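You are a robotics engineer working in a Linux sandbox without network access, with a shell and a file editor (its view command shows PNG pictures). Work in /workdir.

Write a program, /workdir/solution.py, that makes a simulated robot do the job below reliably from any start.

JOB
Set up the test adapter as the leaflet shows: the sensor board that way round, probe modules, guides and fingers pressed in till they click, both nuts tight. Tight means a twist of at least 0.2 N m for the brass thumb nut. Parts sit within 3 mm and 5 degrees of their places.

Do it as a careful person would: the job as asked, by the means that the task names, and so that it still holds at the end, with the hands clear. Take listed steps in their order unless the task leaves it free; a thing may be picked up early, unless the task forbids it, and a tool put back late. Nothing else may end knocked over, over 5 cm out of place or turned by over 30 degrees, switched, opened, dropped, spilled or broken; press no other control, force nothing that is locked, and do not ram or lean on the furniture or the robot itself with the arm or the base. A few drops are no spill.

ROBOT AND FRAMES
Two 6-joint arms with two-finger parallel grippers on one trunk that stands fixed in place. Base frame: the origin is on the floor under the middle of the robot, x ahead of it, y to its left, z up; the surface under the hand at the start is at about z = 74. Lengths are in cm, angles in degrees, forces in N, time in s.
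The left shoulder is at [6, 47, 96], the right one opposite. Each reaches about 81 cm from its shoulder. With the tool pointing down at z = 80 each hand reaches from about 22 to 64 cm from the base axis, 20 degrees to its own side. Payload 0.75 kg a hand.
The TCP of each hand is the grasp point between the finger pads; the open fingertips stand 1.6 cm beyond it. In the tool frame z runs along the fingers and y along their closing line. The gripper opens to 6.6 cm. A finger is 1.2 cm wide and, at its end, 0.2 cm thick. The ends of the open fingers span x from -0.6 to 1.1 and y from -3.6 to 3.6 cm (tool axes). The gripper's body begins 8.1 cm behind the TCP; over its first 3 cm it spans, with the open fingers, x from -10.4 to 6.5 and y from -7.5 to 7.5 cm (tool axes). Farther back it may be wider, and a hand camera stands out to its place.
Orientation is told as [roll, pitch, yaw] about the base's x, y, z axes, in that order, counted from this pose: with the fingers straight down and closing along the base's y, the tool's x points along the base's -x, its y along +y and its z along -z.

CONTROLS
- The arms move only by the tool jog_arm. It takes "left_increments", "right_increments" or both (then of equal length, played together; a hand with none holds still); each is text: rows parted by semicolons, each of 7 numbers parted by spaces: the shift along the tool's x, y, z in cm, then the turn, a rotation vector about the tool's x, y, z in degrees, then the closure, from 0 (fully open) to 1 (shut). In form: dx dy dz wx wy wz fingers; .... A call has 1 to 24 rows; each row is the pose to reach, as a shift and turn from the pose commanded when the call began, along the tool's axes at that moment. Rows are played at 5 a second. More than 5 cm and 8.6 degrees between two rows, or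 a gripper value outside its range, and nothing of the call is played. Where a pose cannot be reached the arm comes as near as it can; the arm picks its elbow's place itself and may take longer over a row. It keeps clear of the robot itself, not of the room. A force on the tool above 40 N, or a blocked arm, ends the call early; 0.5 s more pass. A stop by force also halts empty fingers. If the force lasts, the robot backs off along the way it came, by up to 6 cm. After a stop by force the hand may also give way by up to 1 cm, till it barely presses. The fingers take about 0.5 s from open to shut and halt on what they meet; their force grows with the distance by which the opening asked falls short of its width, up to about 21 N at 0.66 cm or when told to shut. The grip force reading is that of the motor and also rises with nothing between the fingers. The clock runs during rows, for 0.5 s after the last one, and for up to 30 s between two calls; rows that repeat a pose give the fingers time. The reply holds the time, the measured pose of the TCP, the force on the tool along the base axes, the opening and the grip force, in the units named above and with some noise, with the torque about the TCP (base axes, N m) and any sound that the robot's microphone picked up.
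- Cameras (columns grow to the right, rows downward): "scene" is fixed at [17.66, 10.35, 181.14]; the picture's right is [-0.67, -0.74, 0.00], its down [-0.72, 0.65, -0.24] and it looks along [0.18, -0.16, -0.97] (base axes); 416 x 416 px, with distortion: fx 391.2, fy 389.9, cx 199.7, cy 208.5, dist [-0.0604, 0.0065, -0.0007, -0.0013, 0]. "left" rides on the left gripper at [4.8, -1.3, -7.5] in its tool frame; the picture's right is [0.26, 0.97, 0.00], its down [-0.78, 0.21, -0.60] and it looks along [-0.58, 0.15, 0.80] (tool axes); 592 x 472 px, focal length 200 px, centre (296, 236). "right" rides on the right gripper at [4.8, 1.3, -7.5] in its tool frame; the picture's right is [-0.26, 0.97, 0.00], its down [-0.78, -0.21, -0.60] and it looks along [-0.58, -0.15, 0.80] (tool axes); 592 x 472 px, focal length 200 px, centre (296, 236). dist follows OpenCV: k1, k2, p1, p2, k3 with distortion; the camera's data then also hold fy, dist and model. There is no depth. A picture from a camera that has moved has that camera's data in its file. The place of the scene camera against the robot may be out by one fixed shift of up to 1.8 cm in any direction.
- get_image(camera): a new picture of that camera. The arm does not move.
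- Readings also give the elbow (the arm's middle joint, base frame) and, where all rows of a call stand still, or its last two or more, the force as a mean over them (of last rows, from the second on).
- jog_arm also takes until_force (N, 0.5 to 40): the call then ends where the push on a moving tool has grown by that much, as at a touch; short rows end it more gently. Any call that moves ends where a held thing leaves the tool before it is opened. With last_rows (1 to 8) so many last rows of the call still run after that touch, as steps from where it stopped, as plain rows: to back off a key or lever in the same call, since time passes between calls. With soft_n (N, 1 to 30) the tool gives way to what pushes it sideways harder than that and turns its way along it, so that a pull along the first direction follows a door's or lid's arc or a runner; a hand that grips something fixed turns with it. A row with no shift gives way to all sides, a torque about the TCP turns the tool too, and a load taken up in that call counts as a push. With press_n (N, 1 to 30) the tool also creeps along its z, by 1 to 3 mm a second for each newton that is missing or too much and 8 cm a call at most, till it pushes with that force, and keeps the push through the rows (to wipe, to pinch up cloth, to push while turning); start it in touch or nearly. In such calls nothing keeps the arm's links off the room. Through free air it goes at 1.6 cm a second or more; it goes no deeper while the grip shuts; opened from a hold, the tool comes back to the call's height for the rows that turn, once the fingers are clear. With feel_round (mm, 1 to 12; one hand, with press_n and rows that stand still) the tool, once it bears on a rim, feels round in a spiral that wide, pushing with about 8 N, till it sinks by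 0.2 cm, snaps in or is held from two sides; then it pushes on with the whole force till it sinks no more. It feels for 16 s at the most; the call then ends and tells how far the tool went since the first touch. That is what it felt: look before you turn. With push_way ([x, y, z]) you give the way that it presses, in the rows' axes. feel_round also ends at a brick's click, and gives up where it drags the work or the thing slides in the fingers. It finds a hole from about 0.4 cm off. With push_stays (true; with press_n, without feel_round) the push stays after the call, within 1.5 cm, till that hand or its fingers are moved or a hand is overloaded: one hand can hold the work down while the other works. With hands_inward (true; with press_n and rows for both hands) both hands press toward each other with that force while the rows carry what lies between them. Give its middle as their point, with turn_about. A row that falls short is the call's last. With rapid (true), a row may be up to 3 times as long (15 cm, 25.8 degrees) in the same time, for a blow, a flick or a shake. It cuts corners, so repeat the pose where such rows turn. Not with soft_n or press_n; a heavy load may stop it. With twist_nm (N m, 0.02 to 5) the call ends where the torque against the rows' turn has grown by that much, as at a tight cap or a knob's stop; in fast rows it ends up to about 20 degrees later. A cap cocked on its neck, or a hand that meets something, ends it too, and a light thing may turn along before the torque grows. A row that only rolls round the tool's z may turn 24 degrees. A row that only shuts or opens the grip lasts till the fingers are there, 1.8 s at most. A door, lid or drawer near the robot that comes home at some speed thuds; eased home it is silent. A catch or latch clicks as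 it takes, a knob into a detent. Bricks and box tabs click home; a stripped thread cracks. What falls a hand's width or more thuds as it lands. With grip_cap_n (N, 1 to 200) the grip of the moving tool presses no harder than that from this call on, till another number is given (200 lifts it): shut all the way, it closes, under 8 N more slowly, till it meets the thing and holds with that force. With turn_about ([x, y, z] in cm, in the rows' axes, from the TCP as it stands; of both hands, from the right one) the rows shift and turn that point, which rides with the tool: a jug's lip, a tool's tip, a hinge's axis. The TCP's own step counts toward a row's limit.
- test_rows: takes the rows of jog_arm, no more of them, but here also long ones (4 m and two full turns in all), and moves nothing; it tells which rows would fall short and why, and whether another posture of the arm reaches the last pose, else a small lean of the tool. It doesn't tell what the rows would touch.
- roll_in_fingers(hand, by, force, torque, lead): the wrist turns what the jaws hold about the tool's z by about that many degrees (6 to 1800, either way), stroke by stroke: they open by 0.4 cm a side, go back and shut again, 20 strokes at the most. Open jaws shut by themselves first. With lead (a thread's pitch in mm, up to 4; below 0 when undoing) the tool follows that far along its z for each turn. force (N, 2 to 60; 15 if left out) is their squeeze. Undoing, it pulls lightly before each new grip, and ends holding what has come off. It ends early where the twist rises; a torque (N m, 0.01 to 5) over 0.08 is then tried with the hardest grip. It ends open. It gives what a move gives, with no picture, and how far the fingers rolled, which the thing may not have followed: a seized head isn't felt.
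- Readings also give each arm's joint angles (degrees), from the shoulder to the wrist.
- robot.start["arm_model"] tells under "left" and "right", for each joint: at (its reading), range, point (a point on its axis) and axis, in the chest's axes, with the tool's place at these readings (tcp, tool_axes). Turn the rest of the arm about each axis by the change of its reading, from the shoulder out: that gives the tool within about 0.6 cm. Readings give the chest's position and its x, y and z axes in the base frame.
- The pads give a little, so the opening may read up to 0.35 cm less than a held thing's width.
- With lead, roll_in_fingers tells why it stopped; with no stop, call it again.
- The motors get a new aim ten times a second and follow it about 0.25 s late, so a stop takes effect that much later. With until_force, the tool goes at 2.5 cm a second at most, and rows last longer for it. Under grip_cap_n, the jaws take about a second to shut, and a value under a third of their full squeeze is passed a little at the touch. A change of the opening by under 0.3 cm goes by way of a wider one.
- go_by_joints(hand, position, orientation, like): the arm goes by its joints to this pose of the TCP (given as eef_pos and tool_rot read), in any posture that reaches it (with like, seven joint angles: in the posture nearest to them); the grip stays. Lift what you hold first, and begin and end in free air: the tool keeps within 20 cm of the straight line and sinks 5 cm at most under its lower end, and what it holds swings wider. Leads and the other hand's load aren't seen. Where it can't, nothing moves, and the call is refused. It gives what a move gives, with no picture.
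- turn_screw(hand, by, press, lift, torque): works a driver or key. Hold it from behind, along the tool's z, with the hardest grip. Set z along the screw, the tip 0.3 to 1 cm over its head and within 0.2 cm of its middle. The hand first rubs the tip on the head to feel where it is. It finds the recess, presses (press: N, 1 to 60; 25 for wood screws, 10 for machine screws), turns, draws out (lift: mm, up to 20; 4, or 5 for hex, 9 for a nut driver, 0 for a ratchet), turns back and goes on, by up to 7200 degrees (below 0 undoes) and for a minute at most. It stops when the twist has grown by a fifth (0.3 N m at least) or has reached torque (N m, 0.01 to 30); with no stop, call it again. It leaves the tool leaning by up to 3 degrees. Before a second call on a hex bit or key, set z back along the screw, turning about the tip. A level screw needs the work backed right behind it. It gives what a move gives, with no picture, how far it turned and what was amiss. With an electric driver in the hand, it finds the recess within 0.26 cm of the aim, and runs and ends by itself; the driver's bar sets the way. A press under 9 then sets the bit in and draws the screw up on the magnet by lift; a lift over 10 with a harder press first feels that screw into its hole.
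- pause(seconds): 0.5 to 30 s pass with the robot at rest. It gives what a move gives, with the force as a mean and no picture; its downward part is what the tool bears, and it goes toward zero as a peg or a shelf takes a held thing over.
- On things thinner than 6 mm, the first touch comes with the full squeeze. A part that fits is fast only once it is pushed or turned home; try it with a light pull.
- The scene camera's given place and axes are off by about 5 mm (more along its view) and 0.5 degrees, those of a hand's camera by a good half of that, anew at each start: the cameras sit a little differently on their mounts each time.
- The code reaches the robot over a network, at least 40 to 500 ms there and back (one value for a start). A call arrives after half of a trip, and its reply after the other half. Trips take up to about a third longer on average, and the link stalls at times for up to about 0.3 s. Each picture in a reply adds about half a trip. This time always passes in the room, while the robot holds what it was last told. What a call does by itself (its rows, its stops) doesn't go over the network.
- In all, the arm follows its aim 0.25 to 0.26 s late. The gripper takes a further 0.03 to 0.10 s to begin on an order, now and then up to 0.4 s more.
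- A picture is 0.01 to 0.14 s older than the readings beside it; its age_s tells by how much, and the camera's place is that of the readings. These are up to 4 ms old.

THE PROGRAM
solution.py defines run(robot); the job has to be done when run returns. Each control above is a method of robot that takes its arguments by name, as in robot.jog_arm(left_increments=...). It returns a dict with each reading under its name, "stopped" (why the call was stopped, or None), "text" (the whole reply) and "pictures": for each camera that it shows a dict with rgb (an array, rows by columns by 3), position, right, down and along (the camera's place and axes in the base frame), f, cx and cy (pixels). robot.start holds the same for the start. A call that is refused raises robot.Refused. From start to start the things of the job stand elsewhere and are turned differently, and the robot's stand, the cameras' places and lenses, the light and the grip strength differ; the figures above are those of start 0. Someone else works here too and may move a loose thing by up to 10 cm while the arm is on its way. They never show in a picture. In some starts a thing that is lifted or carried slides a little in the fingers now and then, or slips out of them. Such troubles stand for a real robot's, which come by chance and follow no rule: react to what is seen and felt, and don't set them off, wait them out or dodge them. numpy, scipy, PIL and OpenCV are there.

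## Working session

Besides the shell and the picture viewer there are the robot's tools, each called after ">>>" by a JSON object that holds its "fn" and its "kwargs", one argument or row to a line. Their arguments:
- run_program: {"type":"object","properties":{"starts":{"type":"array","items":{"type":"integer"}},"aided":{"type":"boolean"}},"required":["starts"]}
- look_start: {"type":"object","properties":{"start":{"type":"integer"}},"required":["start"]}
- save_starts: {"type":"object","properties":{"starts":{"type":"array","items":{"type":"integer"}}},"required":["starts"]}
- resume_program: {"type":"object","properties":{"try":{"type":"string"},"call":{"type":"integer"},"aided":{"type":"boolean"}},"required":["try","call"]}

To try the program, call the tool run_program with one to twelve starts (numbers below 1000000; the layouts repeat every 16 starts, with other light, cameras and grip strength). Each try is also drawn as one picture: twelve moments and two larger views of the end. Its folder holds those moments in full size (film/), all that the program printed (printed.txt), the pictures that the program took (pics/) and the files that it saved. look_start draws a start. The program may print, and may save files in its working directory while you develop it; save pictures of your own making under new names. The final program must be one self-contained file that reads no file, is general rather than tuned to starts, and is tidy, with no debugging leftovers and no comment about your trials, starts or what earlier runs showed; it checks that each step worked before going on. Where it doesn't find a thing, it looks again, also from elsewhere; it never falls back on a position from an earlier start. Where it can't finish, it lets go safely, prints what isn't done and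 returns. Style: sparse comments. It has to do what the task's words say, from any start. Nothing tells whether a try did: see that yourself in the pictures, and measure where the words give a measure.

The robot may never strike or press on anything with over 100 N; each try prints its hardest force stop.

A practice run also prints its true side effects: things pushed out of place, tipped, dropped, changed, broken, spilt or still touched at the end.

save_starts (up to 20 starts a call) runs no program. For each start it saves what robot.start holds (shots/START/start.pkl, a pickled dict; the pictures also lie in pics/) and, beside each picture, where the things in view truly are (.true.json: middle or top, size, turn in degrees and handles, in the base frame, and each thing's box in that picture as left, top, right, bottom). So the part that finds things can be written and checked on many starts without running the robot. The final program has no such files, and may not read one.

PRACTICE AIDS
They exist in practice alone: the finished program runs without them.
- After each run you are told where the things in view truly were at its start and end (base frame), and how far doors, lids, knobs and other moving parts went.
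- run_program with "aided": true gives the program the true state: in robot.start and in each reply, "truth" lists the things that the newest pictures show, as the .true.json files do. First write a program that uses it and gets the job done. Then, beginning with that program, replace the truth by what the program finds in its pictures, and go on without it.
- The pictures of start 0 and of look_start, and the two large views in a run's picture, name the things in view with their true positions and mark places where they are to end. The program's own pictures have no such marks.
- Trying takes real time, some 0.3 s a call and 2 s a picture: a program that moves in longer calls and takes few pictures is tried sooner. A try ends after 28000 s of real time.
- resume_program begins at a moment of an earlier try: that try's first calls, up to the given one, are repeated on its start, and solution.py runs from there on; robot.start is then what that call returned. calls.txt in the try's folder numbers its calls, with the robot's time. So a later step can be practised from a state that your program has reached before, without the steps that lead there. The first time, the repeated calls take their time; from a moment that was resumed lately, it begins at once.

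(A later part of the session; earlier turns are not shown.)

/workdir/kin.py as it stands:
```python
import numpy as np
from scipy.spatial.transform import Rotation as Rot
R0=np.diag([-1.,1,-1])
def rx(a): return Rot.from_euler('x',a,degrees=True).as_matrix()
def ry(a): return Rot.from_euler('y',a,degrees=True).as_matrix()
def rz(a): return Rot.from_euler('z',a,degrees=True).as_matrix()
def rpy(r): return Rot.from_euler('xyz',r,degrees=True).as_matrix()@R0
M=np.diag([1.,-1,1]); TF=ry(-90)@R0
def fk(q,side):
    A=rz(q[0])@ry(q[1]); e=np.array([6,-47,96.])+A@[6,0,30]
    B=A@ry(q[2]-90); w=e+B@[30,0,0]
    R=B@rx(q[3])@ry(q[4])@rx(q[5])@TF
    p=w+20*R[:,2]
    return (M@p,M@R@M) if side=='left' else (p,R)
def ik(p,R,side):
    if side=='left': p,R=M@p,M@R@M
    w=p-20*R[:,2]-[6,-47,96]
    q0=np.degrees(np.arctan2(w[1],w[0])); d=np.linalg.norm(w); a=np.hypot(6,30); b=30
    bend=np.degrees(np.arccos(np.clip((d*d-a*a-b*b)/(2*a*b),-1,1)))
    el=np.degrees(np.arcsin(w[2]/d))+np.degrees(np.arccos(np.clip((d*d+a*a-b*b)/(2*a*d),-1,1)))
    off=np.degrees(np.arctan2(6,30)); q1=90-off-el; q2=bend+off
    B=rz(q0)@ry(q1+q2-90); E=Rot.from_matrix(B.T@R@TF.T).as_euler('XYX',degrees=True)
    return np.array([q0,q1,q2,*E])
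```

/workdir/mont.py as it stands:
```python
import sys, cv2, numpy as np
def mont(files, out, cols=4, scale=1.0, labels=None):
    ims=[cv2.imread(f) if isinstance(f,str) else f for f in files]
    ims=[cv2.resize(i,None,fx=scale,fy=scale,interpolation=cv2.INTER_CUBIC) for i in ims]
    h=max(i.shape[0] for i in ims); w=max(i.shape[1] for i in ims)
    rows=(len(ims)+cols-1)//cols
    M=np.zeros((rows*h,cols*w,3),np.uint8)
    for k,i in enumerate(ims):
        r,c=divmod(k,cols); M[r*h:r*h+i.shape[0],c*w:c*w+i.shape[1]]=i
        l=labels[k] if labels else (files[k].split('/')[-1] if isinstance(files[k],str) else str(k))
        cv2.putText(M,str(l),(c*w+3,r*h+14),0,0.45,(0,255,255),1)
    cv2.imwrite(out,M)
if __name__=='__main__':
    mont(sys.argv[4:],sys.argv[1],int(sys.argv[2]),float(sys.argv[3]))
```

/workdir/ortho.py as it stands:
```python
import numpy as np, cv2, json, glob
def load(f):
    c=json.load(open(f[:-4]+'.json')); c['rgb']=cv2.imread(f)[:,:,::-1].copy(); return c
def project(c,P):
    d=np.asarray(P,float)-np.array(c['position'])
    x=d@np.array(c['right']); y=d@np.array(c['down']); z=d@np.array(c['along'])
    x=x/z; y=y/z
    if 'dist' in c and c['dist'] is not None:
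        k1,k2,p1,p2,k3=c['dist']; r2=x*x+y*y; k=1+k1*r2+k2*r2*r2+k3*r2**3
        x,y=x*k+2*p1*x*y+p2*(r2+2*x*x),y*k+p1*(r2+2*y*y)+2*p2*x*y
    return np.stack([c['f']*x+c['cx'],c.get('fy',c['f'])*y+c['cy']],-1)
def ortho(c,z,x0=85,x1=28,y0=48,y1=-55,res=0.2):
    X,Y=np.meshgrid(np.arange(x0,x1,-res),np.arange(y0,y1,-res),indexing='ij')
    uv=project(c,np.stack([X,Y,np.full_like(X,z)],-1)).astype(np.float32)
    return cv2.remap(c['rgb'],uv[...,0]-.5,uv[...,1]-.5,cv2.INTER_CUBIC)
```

View /workdir/v/a.png

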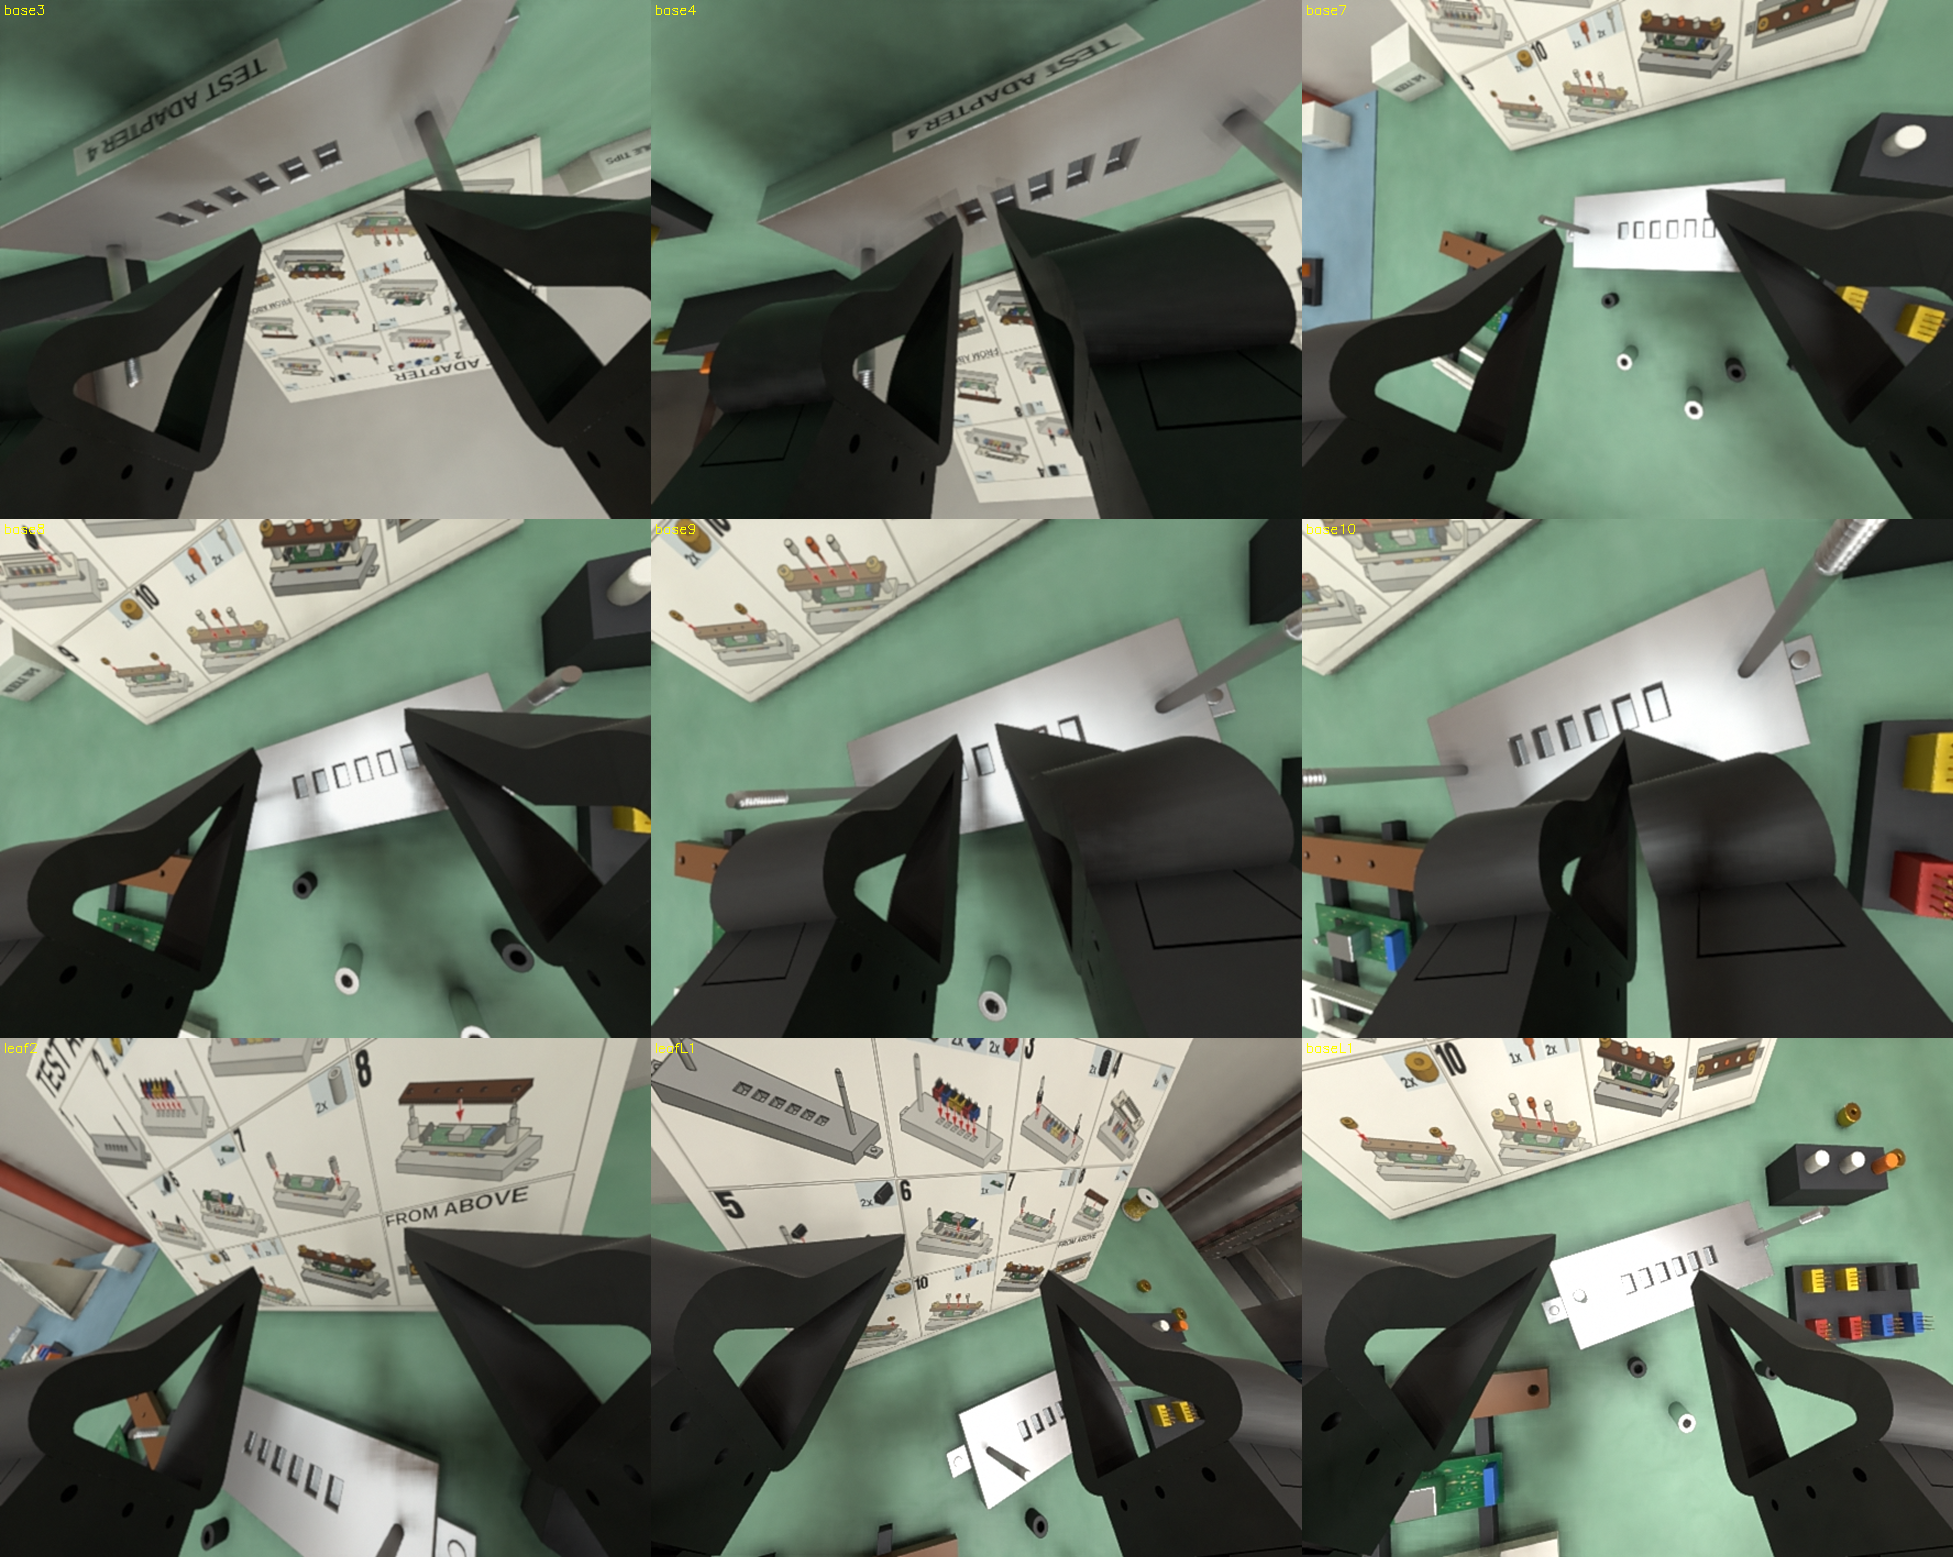

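View /workdir/v/b.png

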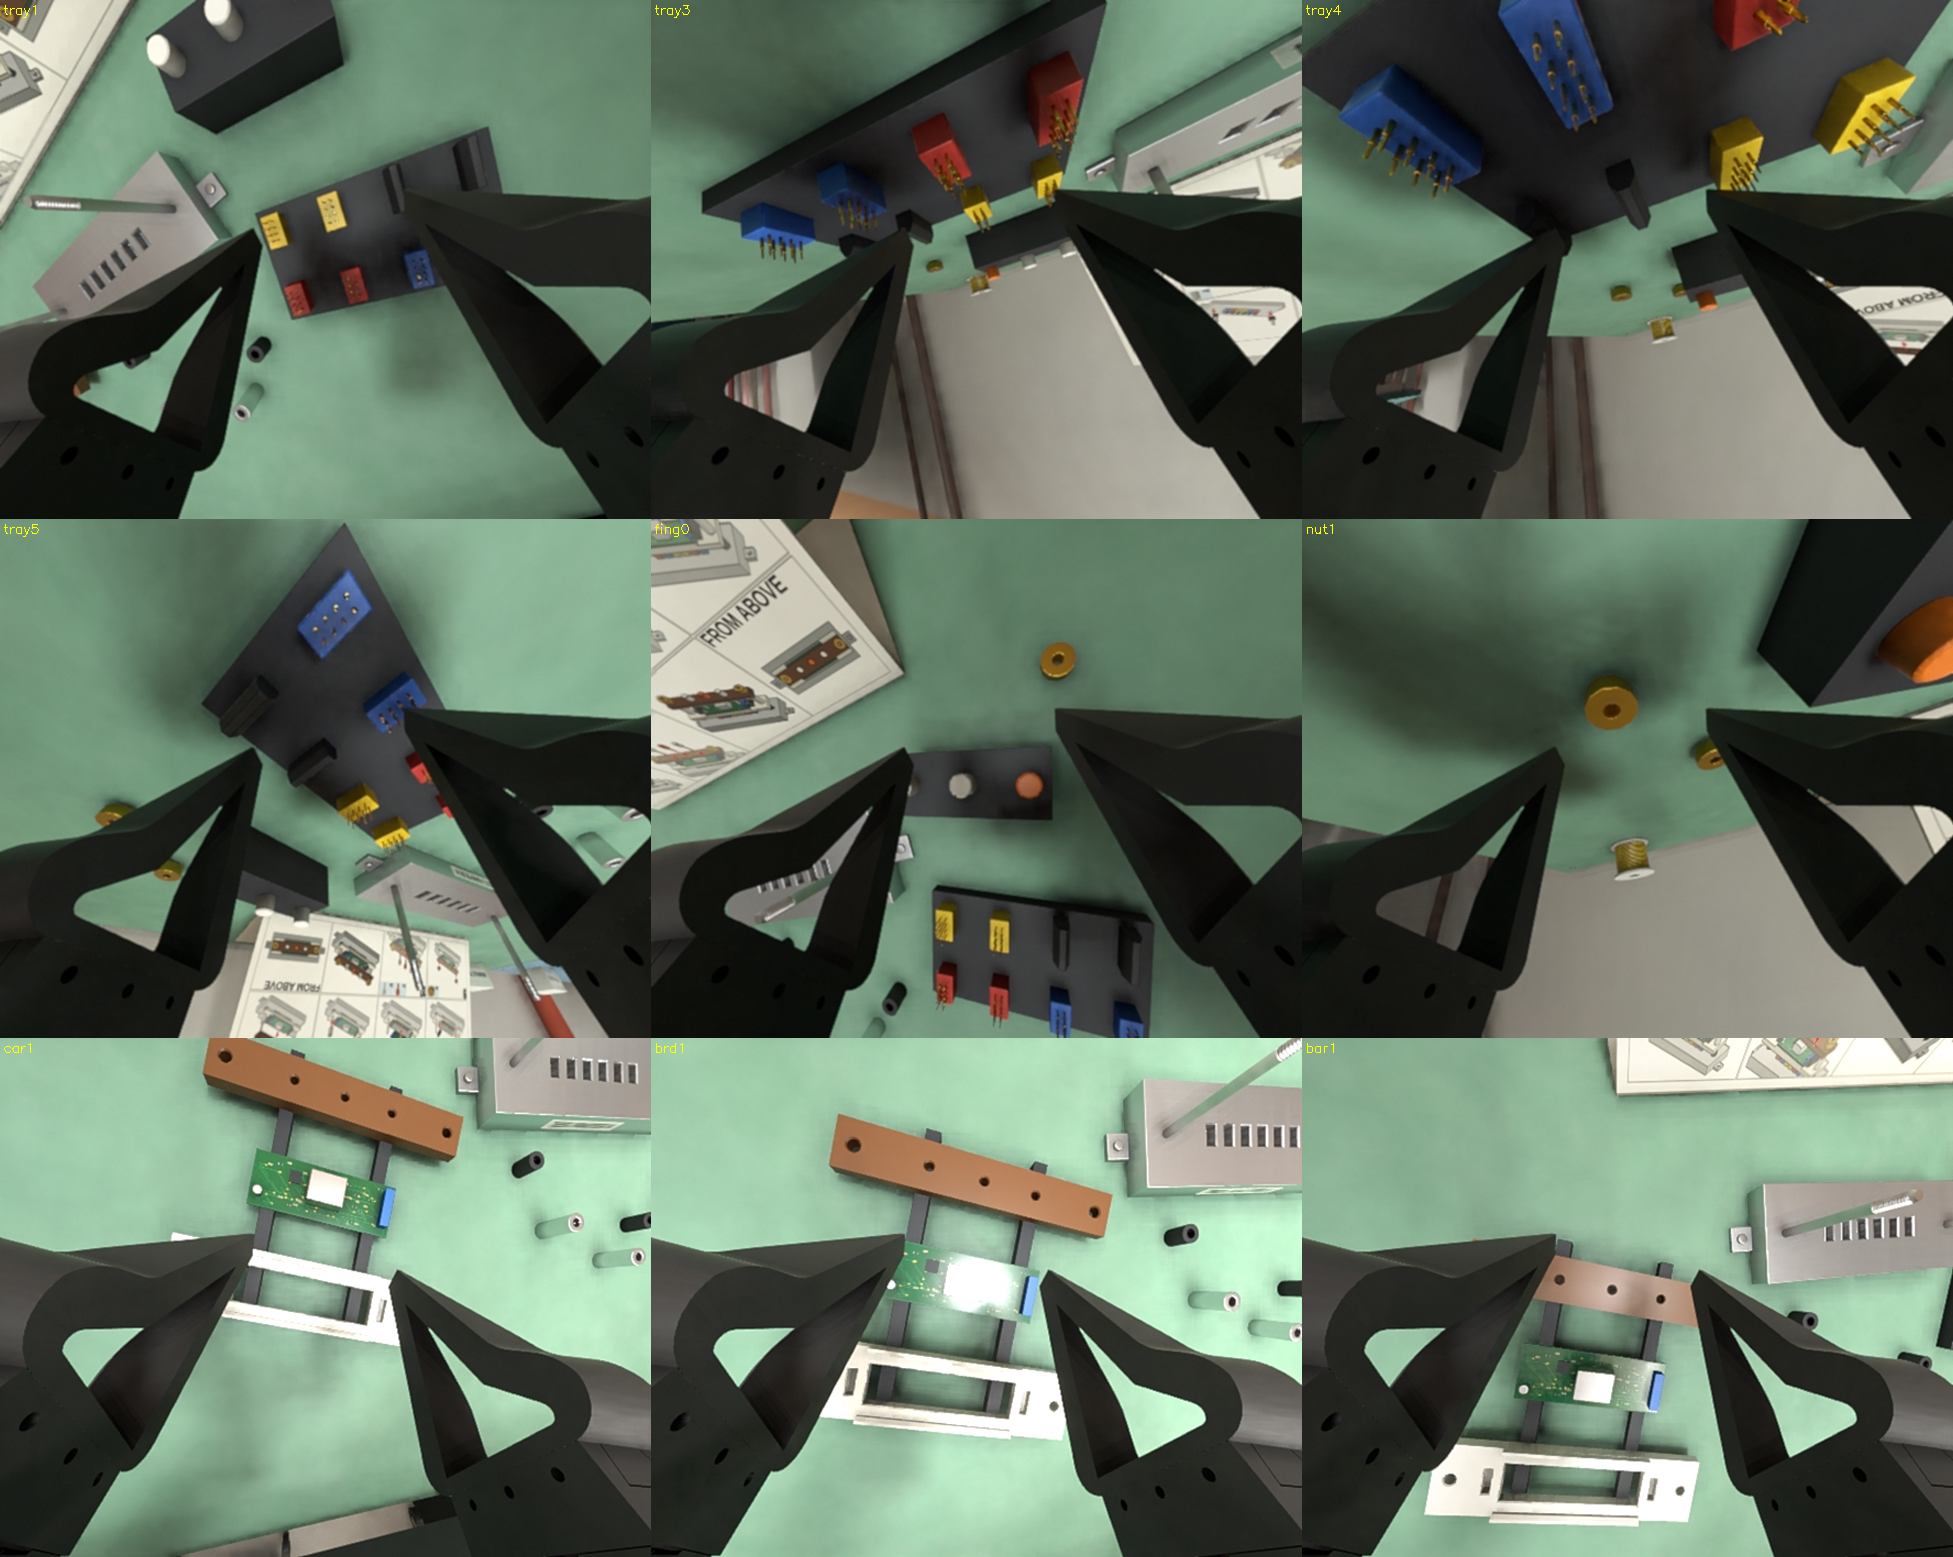

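```bash
cd /workdir; cat > ld.py <<'EOF'
import pickle, numpy as np, cv2
from mont import mont
np.set_printoptions(precision=2,suppress=True,linewidth=170)
def logs():
    D={}
    for n,s,r,p in pickle.load(open('/workdir/runs/005_start0/log.pkl','rb')): D['a'+n]=(s,r,p)
    for n,s,r,p in pickle.load(open('/workdir/runs/006_start0/log.pkl','rb'))[0]: D[n]=(s,r,p)
    return D
def crop(im,x,y,w,h,s,gam=1,grid=0):
    c=im[max(y,0):y+h,max(x,0):x+w,::-1]
    if gam!=1: c=(255*(c/255.)**gam).astype(np.uint8)
    c=cv2.resize(c,None,fx=s,fy=s,interpolation=cv2.INTER_CUBIC)
    return c
EOF
python3 -c "
from ld import *
D=logs()
I=lambda n:D[n][2]['rgb']
ims=[crop(I('base10'),180,120,160,120,4),crop(I('base3'),180,100,160,120,4),crop(I('base10'),400,0,160,120,4),crop(I('tray4'),180,100,160,120,4,0.45),crop(I('tray5'),170,120,160,120,4,0.45),crop(I('leafL1'),220,10,160,120,4),crop(I('acar3'),60,40,240,180,2.66),crop(I('abar1'),100,70,240,180,2.66),crop(I('leaf2'),340,0,200,150,3.2)]
mont(ims,'v/a.png',3,1)
"
```

```text
(no output)
```

View /workdir/v/a.png

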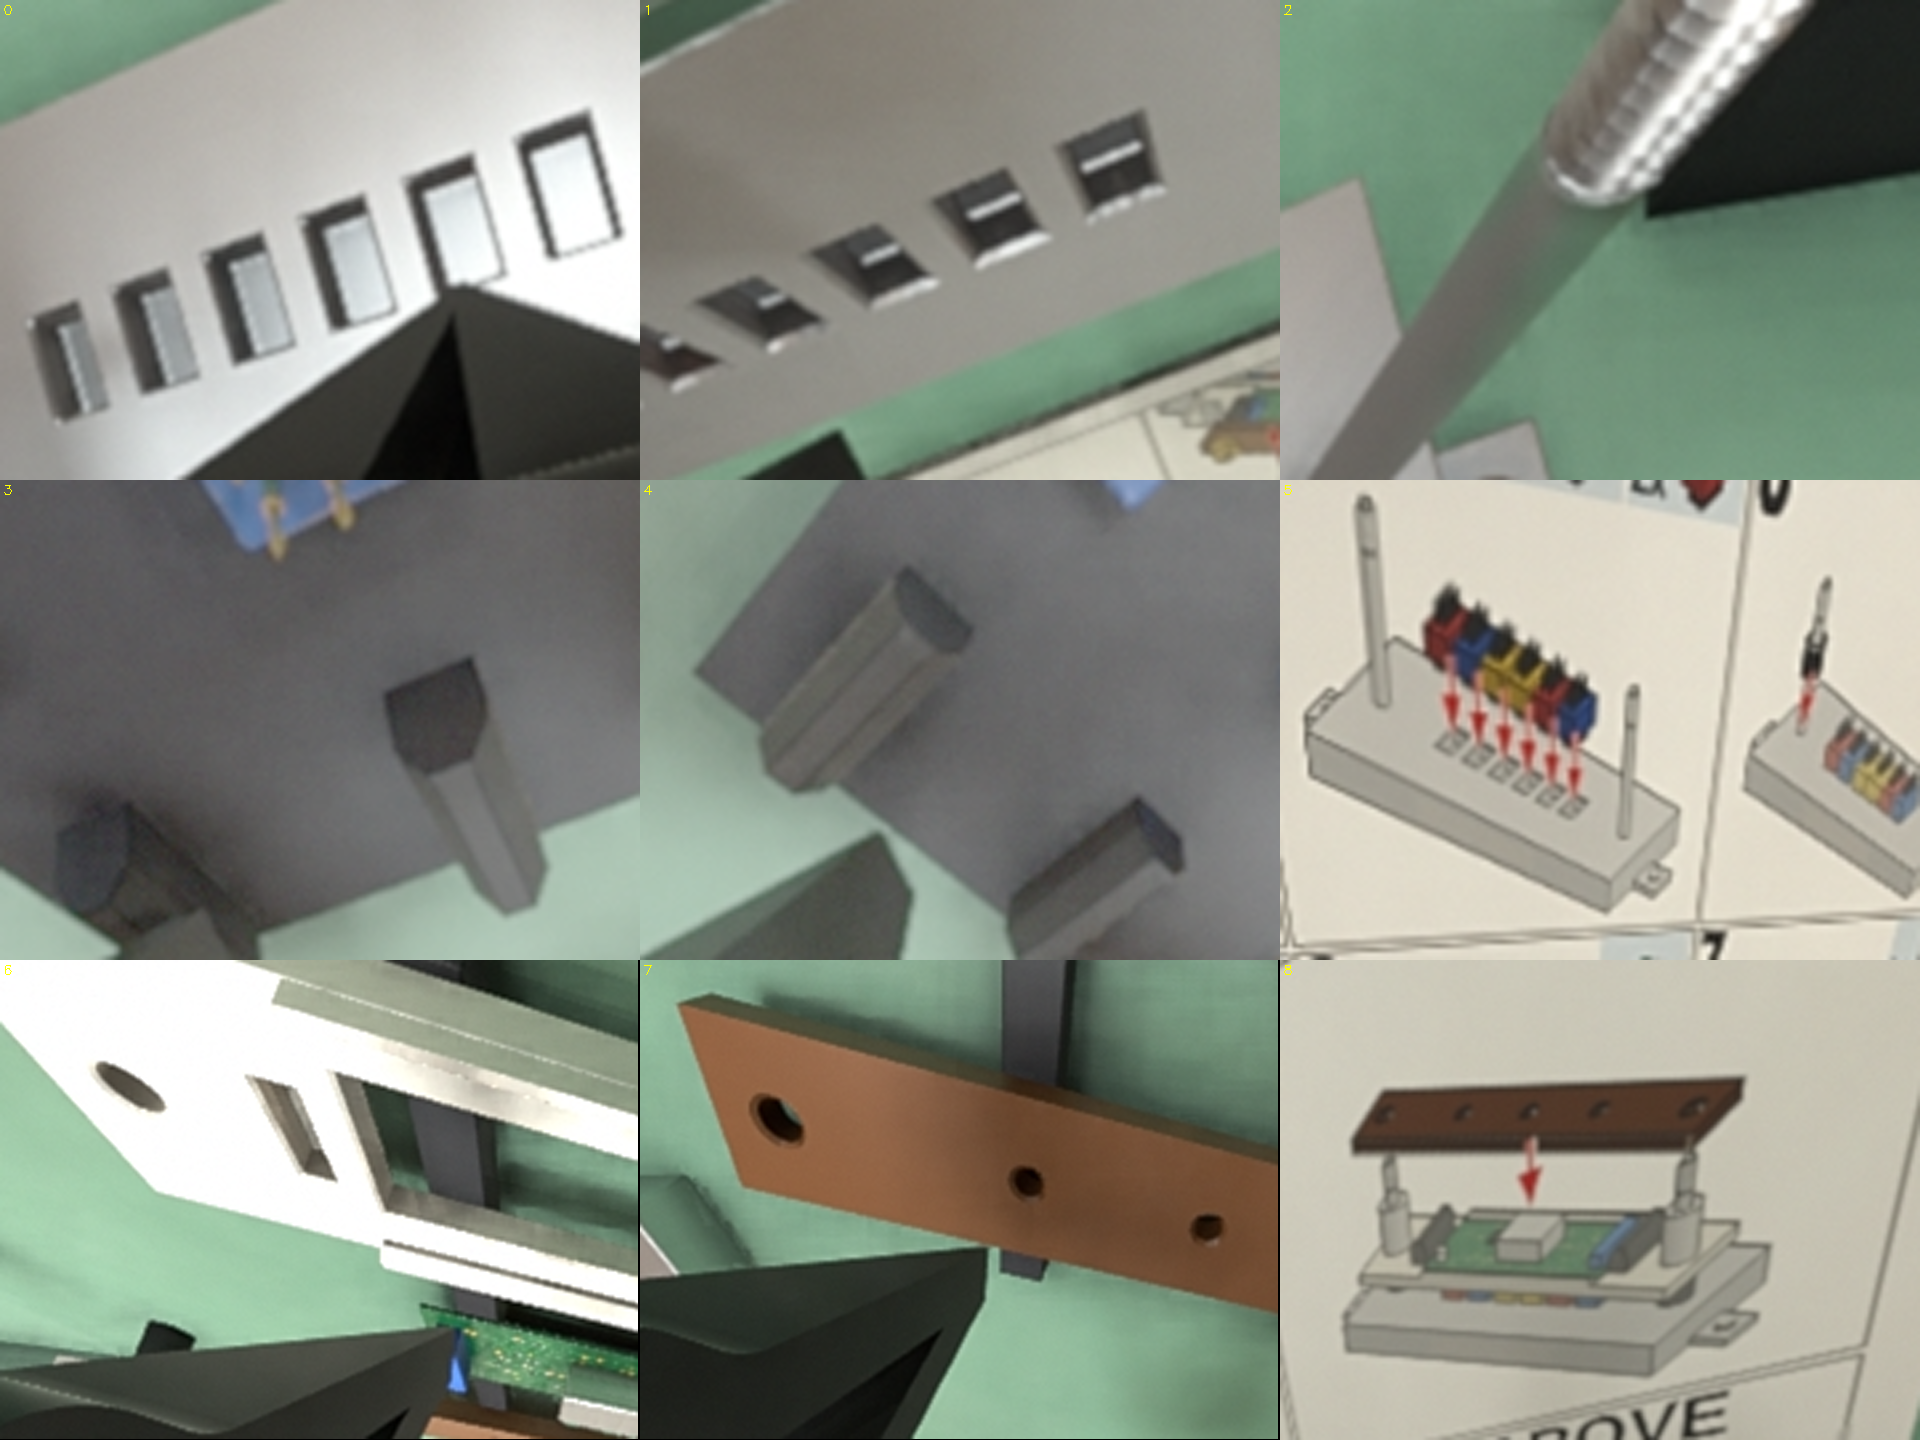

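```bash
cd /workdir
mkdir -p src; cat > src/a_geom.py <<'EOF'
"""Assembles the test adapter with two soft arms, guided by the hand cameras."""
import cv2
import numpy as np
from scipy.spatial.transform import Rotation

UP = np.array([0.0, 0.0, 1.0])
DOWN = np.diag([-1.0, 1.0, -1.0])
TABLE = 74.0


# ---------------------------------------------------------------- geometry

def rot(vector):
    return cv2.Rodrigues(np.radians(np.asarray(vector, float)))[0]


def unrot(matrix):
    return Rotation.from_matrix(matrix).as_rotvec(degrees=True)


def rx(angle):
    return rot([angle, 0, 0])


def ry(angle):
    return rot([0, angle, 0])


def rz(angle):
    return rot([0, 0, angle])


def frame(place=(0, 0, 0), turn=None):
    T = np.eye(4)
    T[:3, 3] = place
    if turn is not None:
        T[:3, :3] = turn
    return T


def inv(T):
    return frame(-T[:3, :3].T @ T[:3, 3], T[:3, :3].T)


def apply(T, points):
    return np.asarray(points, float) @ T[:3, :3].T + T[:3, 3]


def shifted(T, by):
    return frame(by) @ T


def nudge(T, step):
    """T shifted and turned along its own axes."""
    return T @ frame(step[:3], rot(step[3:]))


def between(A, B):
    """The step with which nudge(A, step) is B."""
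    D = inv(A) @ B
    return np.r_[D[:3, 3], unrot(D[:3, :3])]


def norm(v):
    return float(np.linalg.norm(v))


def unit(v):
    return np.asarray(v, float) / max(norm(v), 1e-9)


def wrap(angle, period=360.0):
    return (angle + period / 2) % period - period / 2


def yaw_of(T):
    return float(np.degrees(np.arctan2(T[1, 0] - T[0, 1], T[0, 0] + T[1, 1])))


def lean_of(T):
    return float(np.degrees(np.arccos(np.clip(T[2, 2], -1, 1))))


def leaning(heading, tilt, spin=0.0):
    """Tool axes: fingers tilted from straight down toward the heading, then spun."""
    return rz(heading) @ ry(-tilt) @ rz(spin) @ DOWN


# -------------------------------------------------------------- kinematics

SHOULDER = np.array([6.0, -47.0, 96.0])
UPPER, FORE, HAND = np.array([6.0, 0.0, 30.0]), 30.0, 20.0
MIRROR = np.diag([1.0, -1.0, 1.0, 1.0])
FLANGE = ry(-90) @ DOWN


def forward(side, q):
    upper = rz(q[0]) @ ry(q[1])
    fore = upper @ ry(q[2] - 90)
    R = fore @ rx(q[3]) @ ry(q[4]) @ rx(q[5]) @ FLANGE
    T = frame(SHOULDER + upper @ UPPER + fore[:, 0] * FORE + R[:, 2] * HAND, R)
    return MIRROR @ T @ MIRROR if side == 'left' else T


def wrist_of(side, T):
    wrist = T[:3, 3] - HAND * T[:3, 2]
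    return (wrist * [1, -1, 1] if side == 'left' else wrist) - SHOULDER


def joints_for(side, T):
    w = wrist_of(side, T)
    R = (MIRROR @ T @ MIRROR if side == 'left' else T)[:3, :3]
    a, d = norm(UPPER), norm(w)
    crank = np.degrees(np.arctan2(UPPER[0], UPPER[2]))
    bend = np.degrees(np.arccos(np.clip((d * d - a * a - FORE ** 2) / (2 * a * FORE), -1, 1)))
    rise = np.degrees(np.arcsin(w[2] / d) + np.arccos(np.clip((d * d + a * a - FORE ** 2) / (2 * a * d), -1, 1)))
    q = [np.degrees(np.arctan2(w[1], w[0])), 90 - crank - rise, bend + crank]
    E = (rz(q[0]) @ ry(q[1] + q[2] - 90)).T @ R @ FLANGE.T
    pitch = np.arccos(np.clip(E[0, 0], -1, 1))
    return np.r_[q, np.degrees([np.arctan2(E[1, 0], -E[2, 0]), pitch, np.arctan2(E[0, 1], E[0, 2])])]
EOF
cat > src/b_vision.py <<'EOF'


# ------------------------------------------------------- edge-based vision

class Shape:
    """A part as the camera sees it: edges to match and solids that hide them."""

    def __init__(self):
        self.lines, self.rings, self.rods, self.boxes, self.drums = [], [], [], [], []

    def line(self, a, b, weight=1.0):
        self.lines.append(np.r_[a, b, weight])
        return self

    def rect(self, centre, size, z, weight=1.0):
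        corners = [(centre[0] + i * size[0] / 2, centre[1] + j * size[1] / 2, z)
                   for i, j in ((-1, -1), (1, -1), (1, 1), (-1, 1))]
        for k in range(4):
            self.line(corners[k], corners[k - 1], weight)
        return self

    def solid(self, centre, size, z0, z1):
        self.boxes.append(np.array([[centre[0] - size[0] / 2, centre[1] - size[1] / 2, z0],
                                    [centre[0] + size[0] / 2, centre[1] + size[1] / 2, z1]]))
        return self

    def box(self, centre, size, z0, z1, top=1.0, sides=1.0, foot=1.0):
        if top:
            self.rect(centre, size, z1, top)
        if foot:
            self.rect(centre, size, z0, foot)
        for i in (-1, 1) if sides else ():
            for j in (-1, 1):
                x, y = centre[0] + i * size[0] / 2, centre[1] + j * size[1] / 2
                self.line((x, y, z0), (x, y, z1), sides)
        return self.solid(centre, size, z0, z1)

    def ring(self, centre, radius, z, weight=1.0):
        self.rings.append(np.r_[centre, z, radius, weight])
        return self

    def drum(self, centre, radius, z0, z1, top=1.0, sides=1.0, foot=1.0):
        if top:
            self.ring(centre, radius, z1, top)
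        if foot:
            self.ring(centre, radius, z0, foot)
        if sides:
            self.rods.append(np.r_[centre, z0, z1, radius, sides])
        self.drums.append(np.r_[centre, z0, z1, radius])
        return self

    def add(self, other, at=(0, 0, 0), weight=1.0):
        x, y, z = at
        if weight:
            self.lines += [(v + [x, y, z, x, y, z, 0]) * [1, 1, 1, 1, 1, 1, weight] for v in other.lines]
            self.rings += [(v + [x, y, z, 0, 0]) * [1, 1, 1, 1, weight] for v in other.rings]
            self.rods += [(v + [x, y, z, z, 0, 0]) * [1, 1, 1, 1, 1, weight] for v in other.rods]
        self.boxes += [v + [x, y, z] for v in other.boxes]
        self.drums += [v + [x, y, z, z, 0] for v in other.drums]
        return self

    def samples(self, eye, pitch):
        """Edge points, tangents and weights, about pitch radians apart as seen from the eye."""
        lines = list(self.lines)
        for x, y, z0, z1, r, w in self.rods:
            d = eye[:2] - (x, y)
            if norm(d) > r * 1.05:
                for s in (-1, 1):
                    a = np.arctan2(d[1], d[0]) + s * np.arccos(r / norm(d))
                    u, v = x + r * np.cos(a), y + r * np.sin(a)
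                    lines.append(np.array([u, v, z0, u, v, z1, w]))
        out = []
        if lines:
            L = np.array(lines)
            a, d = L[:, :3], L[:, 3:6] - L[:, :3]
            sight = a + d / 2 - eye
            span = np.linalg.norm(np.cross(d, sight), axis=1) / (sight ** 2).sum(1)
            count = np.clip((span / pitch).astype(int), 0, 60)
            k = np.repeat(np.arange(len(L)), count)
            t = (np.arange(len(k)) - np.repeat(np.cumsum(count) - count, count) + 0.75) / (count[k] + 0.5)
            out.append(np.c_[a[k] + d[k] * t[:, None], d[k] / np.linalg.norm(d[k], axis=1)[:, None], L[k, 6]])
        for x, y, z, r, w in self.rings:
            n = int(np.clip(2 * np.pi * r / norm(eye - (x, y, z)) / pitch, 8, 80))
            c, s = np.cos(np.arange(n) * 2 * np.pi / n), np.sin(np.arange(n) * 2 * np.pi / n)
            out.append(np.c_[x + r * c, y + r * s, np.full(n, z), -s, c, np.zeros(n), np.full(n, w)])
        out = np.vstack(out)
        return out[:, :3], out[:, 3:6], out[:, 6]

    def hides(self, eye, points, grow):
        """Which points lie behind the solids, grown by that much."""
        ray = points - eye
        ray = np.where(np.abs(ray) < 1e-9, 1e-9, ray)
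        hidden = np.zeros(len(points), bool)
        if self.boxes:
            B = np.array(self.boxes)
            t0 = (B[:, None, 0] - grow - eye) / ray
            t1 = (B[:, None, 1] + grow - eye) / ray
            enter, leave = np.minimum(t0, t1).max(2), np.maximum(t0, t1).min(2)
            hidden |= ((enter < leave) & (enter < 1) & (leave > 0)).any(0)
        for x, y, z0, z1, r in self.drums:
            o = eye[:2] - (x, y)
            a, b = (ray[:, :2] ** 2).sum(1), ray[:, :2] @ o
            root = np.sqrt(np.maximum(b * b - a * (o @ o - (r + grow) ** 2), 0))
            t0, t1 = (z0 - grow - eye[2]) / ray[:, 2], (z1 + grow - eye[2]) / ray[:, 2]
            enter = np.maximum((-b - root) / a, np.minimum(t0, t1))
            leave = np.minimum((-b + root) / a, np.maximum(t0, t1))
            hidden |= (enter < leave) & (enter < 1) & (leave > 0)
        return hidden


class View:
    """One picture; pose is the camera's frame (right, down, along)."""

    def __init__(self, picture):
        self.rgb = np.ascontiguousarray(picture['rgb'][:, :, :3])
        self.image = cv2.GaussianBlur(self.rgb.astype(np.float32), (0, 0), 0.6)
        self.focal = np.array([picture['f'], picture.get('fy', picture['f'])], float)
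        self.centre = np.array([picture['cx'], picture['cy']], float) - 0.5
        self.dist = picture.get('dist')
        u, _, vt = np.linalg.svd(np.array([picture['right'], picture['down'], picture['along']], float).T)
        self.pose = frame(picture['position'], u @ vt)
        self.free = np.zeros(self.rgb.shape[:2], np.uint8)
        self.free[3:-3, 3:-3] = 1

    def pixels(self, local):
        xy = local[..., :2] / np.maximum(local[..., 2:], 0.3)
        if self.dist is not None:
            k1, k2, p1, p2, k3 = self.dist
            x, y = np.clip(xy[..., 0], -1.2, 1.2), np.clip(xy[..., 1], -1.2, 1.2)
            r2 = x * x + y * y
            k = 1 + r2 * (k1 + r2 * (k2 + r2 * k3))
            xy = np.stack([x * k + 2 * p1 * x * y + p2 * (r2 + 2 * x * x),
                           y * k + p1 * (r2 + 2 * y * y) + 2 * p2 * x * y], -1)
        return xy * self.focal + self.centre

    def project(self, points):
        return self.pixels(apply(inv(self.pose), points))

    def sees(self, uv):
        h, w = self.free.shape
        uv = np.rint(uv).astype(int)
        return self.free[np.clip(uv[..., 1], 0, h - 1), np.clip(uv[..., 0], 0, w - 1)] > 0

    def read(self, uv, image=None):
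        uv = np.asarray(uv, np.float32)
        return cv2.remap(self.image if image is None else image, uv[..., 0], uv[..., 1],
                         cv2.INTER_LINEAR, borderMode=cv2.BORDER_REPLICATE)


class Fit:
    """A fitted pose, its information matrix, and how well the picture bears it out."""

    def __init__(self, pose, info, share, count):
        self.pose, self.info, self.share, self.count = pose, info, share, count


def visible_edges(view, shape, T, others=(), pitch=4.0):
    eye = apply(inv(T), view.pose[:3, 3])
    points, tangents, weights = shape.samples(eye, pitch / view.focal[0])
    local = apply(inv(view.pose) @ T, points)
    keep = (local[:, 2] > 1.5) & view.sees(view.pixels(local))
    points, tangents, weights = points[keep], tangents[keep], weights[keep]
    keep = ~shape.hides(eye, points, -0.025)
    for other, place in others:
        keep &= ~other.hides(apply(inv(place), view.pose[:3, 3]), apply(inv(place) @ T, points), 0.08)
    return points[keep], tangents[keep], weights[keep]


def edge_normals(view, C, points, tangents):
    uv = view.pixels(apply(C, points))
    along = view.pixels(apply(C, points + 0.02 * tangents)) - uv
    along /= np.maximum(np.linalg.norm(along, axis=1), 1e-9)[:, None]
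    return uv, along[:, ::-1] * [1, -1]


def edge_profiles(view, uv, normals, reach):
    """Colour gradient across each edge, at half-pixel steps within reach."""
    steps = np.arange(-reach - 1, reach + 1.01, 0.5)
    spots = uv[:, None] + steps[None, :, None] * normals[:, None]
    side = (normals[:, ::-1] * [1, -1])[:, None] * 1.3
    colour = (view.read(spots) + view.read(spots + side) + view.read(spots - side)) / 3
    change = np.sqrt(((colour[:, 4:] - colour[:, :-4]) ** 2).mean(2)) / 2
    level = (colour[:, 4:] + colour[:, :-4]).mean(2) / 2
    return steps[2:-2], change / (0.35 + level / 150) * view.sees(spots[:, 2:-2])


def edge_offsets(view, uv, normals, reach):
    """Distance to the likeliest image edge along each normal, and its strength."""
    steps, g = edge_profiles(view, uv, normals, reach + 1)
    mid = g[:, 1:-1]
    peak = (mid >= g[:, :-2]) & (mid > g[:, 2:]) & (g[:, :-2] > 0) & (g[:, 2:] > 0)
    merit = peak * mid / (mid + 8) * np.exp(-0.5 * (steps[1:-1] / (0.7 * reach)) ** 2)
    k, n = merit.argmax(1) + 1, np.arange(len(g))
    a, b, c = g[n, k - 1], g[n, k], g[n, k + 1]
    offset = steps[k] + 0.25 * np.clip((a - c) / np.minimum(a - 2 * b + c, -1e-6), -1, 1)
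    return offset, np.where(merit.max(1) > 0, np.clip((b - 1.2) / 4, 0, 1), 0)


def edge_jacobian(view, C, points, normals):
    """Change of the edge offsets per cm and degree along the shape's own axes."""
    local = apply(C, points)
    n = normals * view.focal
    g = np.c_[n, -(n * local[:, :2]).sum(1) / local[:, 2]] / local[:, 2:] @ C[:3, :3]
    return np.c_[g, np.radians(np.cross(points, g))]


def refine(view, shape, T, prior, info, others=(), reaches=(6, 4, 3, 2, 2)):
    """Pulls the shape onto the picture's edges; prior and info say what was known."""
    share, count, total = 0.0, 0, info
    for reach in reaches:
        points, tangents, weights = visible_edges(view, shape, T, others)
        if len(points) < 6:
            return Fit(T, info, 0.0, 0)
        C = inv(view.pose) @ T
        uv, normals = edge_normals(view, C, points, tangents)
        offset, strength = edge_offsets(view, uv, normals, reach)
        J = edge_jacobian(view, C, points, normals)
        back, step = between(T, prior), np.zeros(6)
        for scale in (reach, reach / 2, max(reach / 4, 0.6), max(reach / 4, 0.6)):
            w = 0.7 * weights * strength / (1 + ((offset - J @ step) / scale) ** 2) ** 2
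            total = J.T @ (J * w[:, None]) + info
            step = np.linalg.solve(total, J.T @ (w * offset) + info @ back)
        T = nudge(T, step)
        hit = weights * strength * np.exp(-0.5 * ((offset - J @ step) / 0.8) ** 2)
        share, count = float(hit.sum() / weights.sum()), float(hit.sum())
    return Fit(T, total, share, count)


def spread(*sigmas):
    return np.diag(1 / np.square(np.hstack(sigmas).astype(float)))


def carried(info, D):
    """Information about a frame, told along the axes of the frame D within it."""
    R, p = D[:3, :3], D[:3, 3]
    A = np.zeros((6, 6))
    A[:3, :3] = A[3:, 3:] = R
    A[:3, 3:] = np.radians(np.cross(p, R.T).T)
    return A.T @ info @ A


def edge_field(view):
    """Per direction, how well an edge of that direction is borne out near each pixel."""
    if not hasattr(view, 'field'):
        dx, dy = (cv2.Sobel(view.image, cv2.CV_32F, i, 1 - i, scale=1 / 8) for i in (1, 0))
        xx, xy, yy = (dx * dx).mean(2), (dx * dy).mean(2), (dy * dy).mean(2)
        size = np.sqrt(xx + yy) / (0.35 + view.image.mean(2) / 150)
        angle = 0.5 * np.arctan2(2 * xy, xx - yy)
        strength = np.clip((size - 1.2) / 5, 0, 1)
        view.field = np.array([
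            cv2.GaussianBlur(cv2.dilate((strength * np.cos(angle - k * np.pi / 12) ** 12).astype(np.float32),
                                        np.ones((3, 3), np.uint8)), (0, 0), 1.2) for k in range(12)])
        view.field[:, view.free == 0] = 0.3
    return view.field


def locate(view, shape, prior, info, others=(), tries=3):
    """Searches the prior's range for the pose whose edges match best, then refines it."""
    points, tangents, weights = visible_edges(view, shape, prior, others, pitch=6.0)
    if len(points) < 6:
        return Fit(prior, info, 0.0, 0)
    field, rng = edge_field(view), np.random.default_rng(1)
    pick = rng.permutation(len(points))[:160]
    points, tangents, weights = points[pick], tangents[pick], weights[pick]
    C = inv(view.pose) @ prior
    normals = edge_normals(view, C, points, tangents)[1]
    bins = np.rint(np.arctan2(normals[:, 1], normals[:, 0]) * 12 / np.pi).astype(int) % 12
    root = np.linalg.cholesky(np.linalg.inv(info))

    def merit(z):
        steps = z @ root.T
        turns = Rotation.from_rotvec(steps[:, 3:], degrees=True).as_matrix()
        uv = np.rint(view.pixels(apply(C, points @ turns.transpose(0, 2, 1) + steps[:, None, :3]))).astype(int)
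        found = field[bins, np.clip(uv[..., 1], 0, field.shape[1] - 1), np.clip(uv[..., 0], 0, field.shape[2] - 1)]
        return found @ weights / weights.sum() - 0.004 * (z ** 2).sum(1)

    z = np.vstack([np.zeros(6), rng.normal(size=(1500, 6))])
    z = z[np.argsort(-merit(z))[:24]]
    for width in (0.4, 0.3, 0.2, 0.12, 0.07):
        trial = z[:, None] + width * rng.normal(size=(len(z), 40, 6))
        trial[:, 0] = z
        scores = merit(trial.reshape(-1, 6)).reshape(len(z), -1)
        z = trial[np.arange(len(z)), scores.argmax(1)][np.argsort(-scores.max(1))]
    starts = [prior]
    for candidate in z:
        T = nudge(prior, root @ candidate)
        gaps = [np.abs(view.project(apply(T, points)) - view.project(apply(S, points))).mean() for S in starts]
        if min(gaps) > 1.5 and len(starts) <= tries:
            starts.append(T)
    fits = [refine(view, shape, T, prior, info, others, (5, 3, 2, 2)) for T in starts]
    return max(fits, key=lambda f: f.share * min(1.0, f.count / max(g.count for g in fits) + 0.2 if f.count else 0)
               - 0.003 * between(prior, f.pose) @ info @ between(prior, f.pose))
EOF
cat > dev.py <<'EOF'
import glob, numpy as np
np.set_printoptions(precision=2,suppress=True,linewidth=170)
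for _f in sorted(glob.glob('/workdir/src/*.py')): exec(compile(open(_f).read(),_f,'exec'))
from ld import *
def draw(view,items,s=2,box=None,gam=1,others=()):
    im=view.rgb[:,:,::-1]
    if gam!=1: im=(255*(im/255.)**gam).astype(np.uint8)
    x0,y0,w,h=box or (0,0,im.shape[1],im.shape[0])
    im=cv2.resize(im[y0:y0+h,x0:x0+w],None,fx=s,fy=s,interpolation=cv2.INTER_CUBIC)
    for k,(shape,T) in enumerate(items):
        p,t,w=visible_edges(view,shape,T,others,pitch=3)
        for u in (view.project(apply(T,p))+0.5-[x0,y0])*s-0.5:
            cv2.circle(im,(int(round(u[0]*16)),int(round(u[1]*16))),10,[(0,0,255),(255,0,255),(0,255,255),(255,255,0)][k%4],-1,cv2.LINE_AA,4)
    return im
def back(view,uv,z):
    d=view.pose[:3,:3]@np.r_[(np.array(uv)-view.centre)/view.focal,1]; o=view.pose[:3,3]
    return o+d*(z-o[2])/d[2]
def darkmask(view):
    g=cv2.GaussianBlur(view.rgb.max(2),(0,0),1)<75
    g=cv2.morphologyEx(g.astype(np.uint8),cv2.MORPH_OPEN,np.ones((5,5),np.uint8))
    n,l=cv2.connectedComponents(g); m=np.isin(l,[x for x in set(l[-3,:]) if x])
    view.free[cv2.dilate(m.astype(np.uint8),np.ones((11,11),np.uint8))>0]=0
EOF
python3 -c "
from dev import *
import ortho
D=logs()
# rough base dims from the scene pictures
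ims=[]
for f,z in [('runs/003_start0/pics/004_scene.png',76.4),(sorted(glob.glob('runs/004_start6/pics/*_scene.png'))[-1],76.4)]:
    ims.append(ortho.ortho(ortho.load(f),z,70,50,12,-22,0.04)[:,:,::-1].copy())
for n in ['base10','bar1']:
    ims.append(ortho.ortho(D[n][2],76.4,70,50,12,-22,0.04)[:,:,::-1].copy())
for i in ims:
    for x in range(0,500,25):
        for y in range(0,850,25): cv2.circle(i,(y,x),1,(0,0,255),-1)
mont(ims,'v/a.png',2,1)
"
```

```text
(no output)
```

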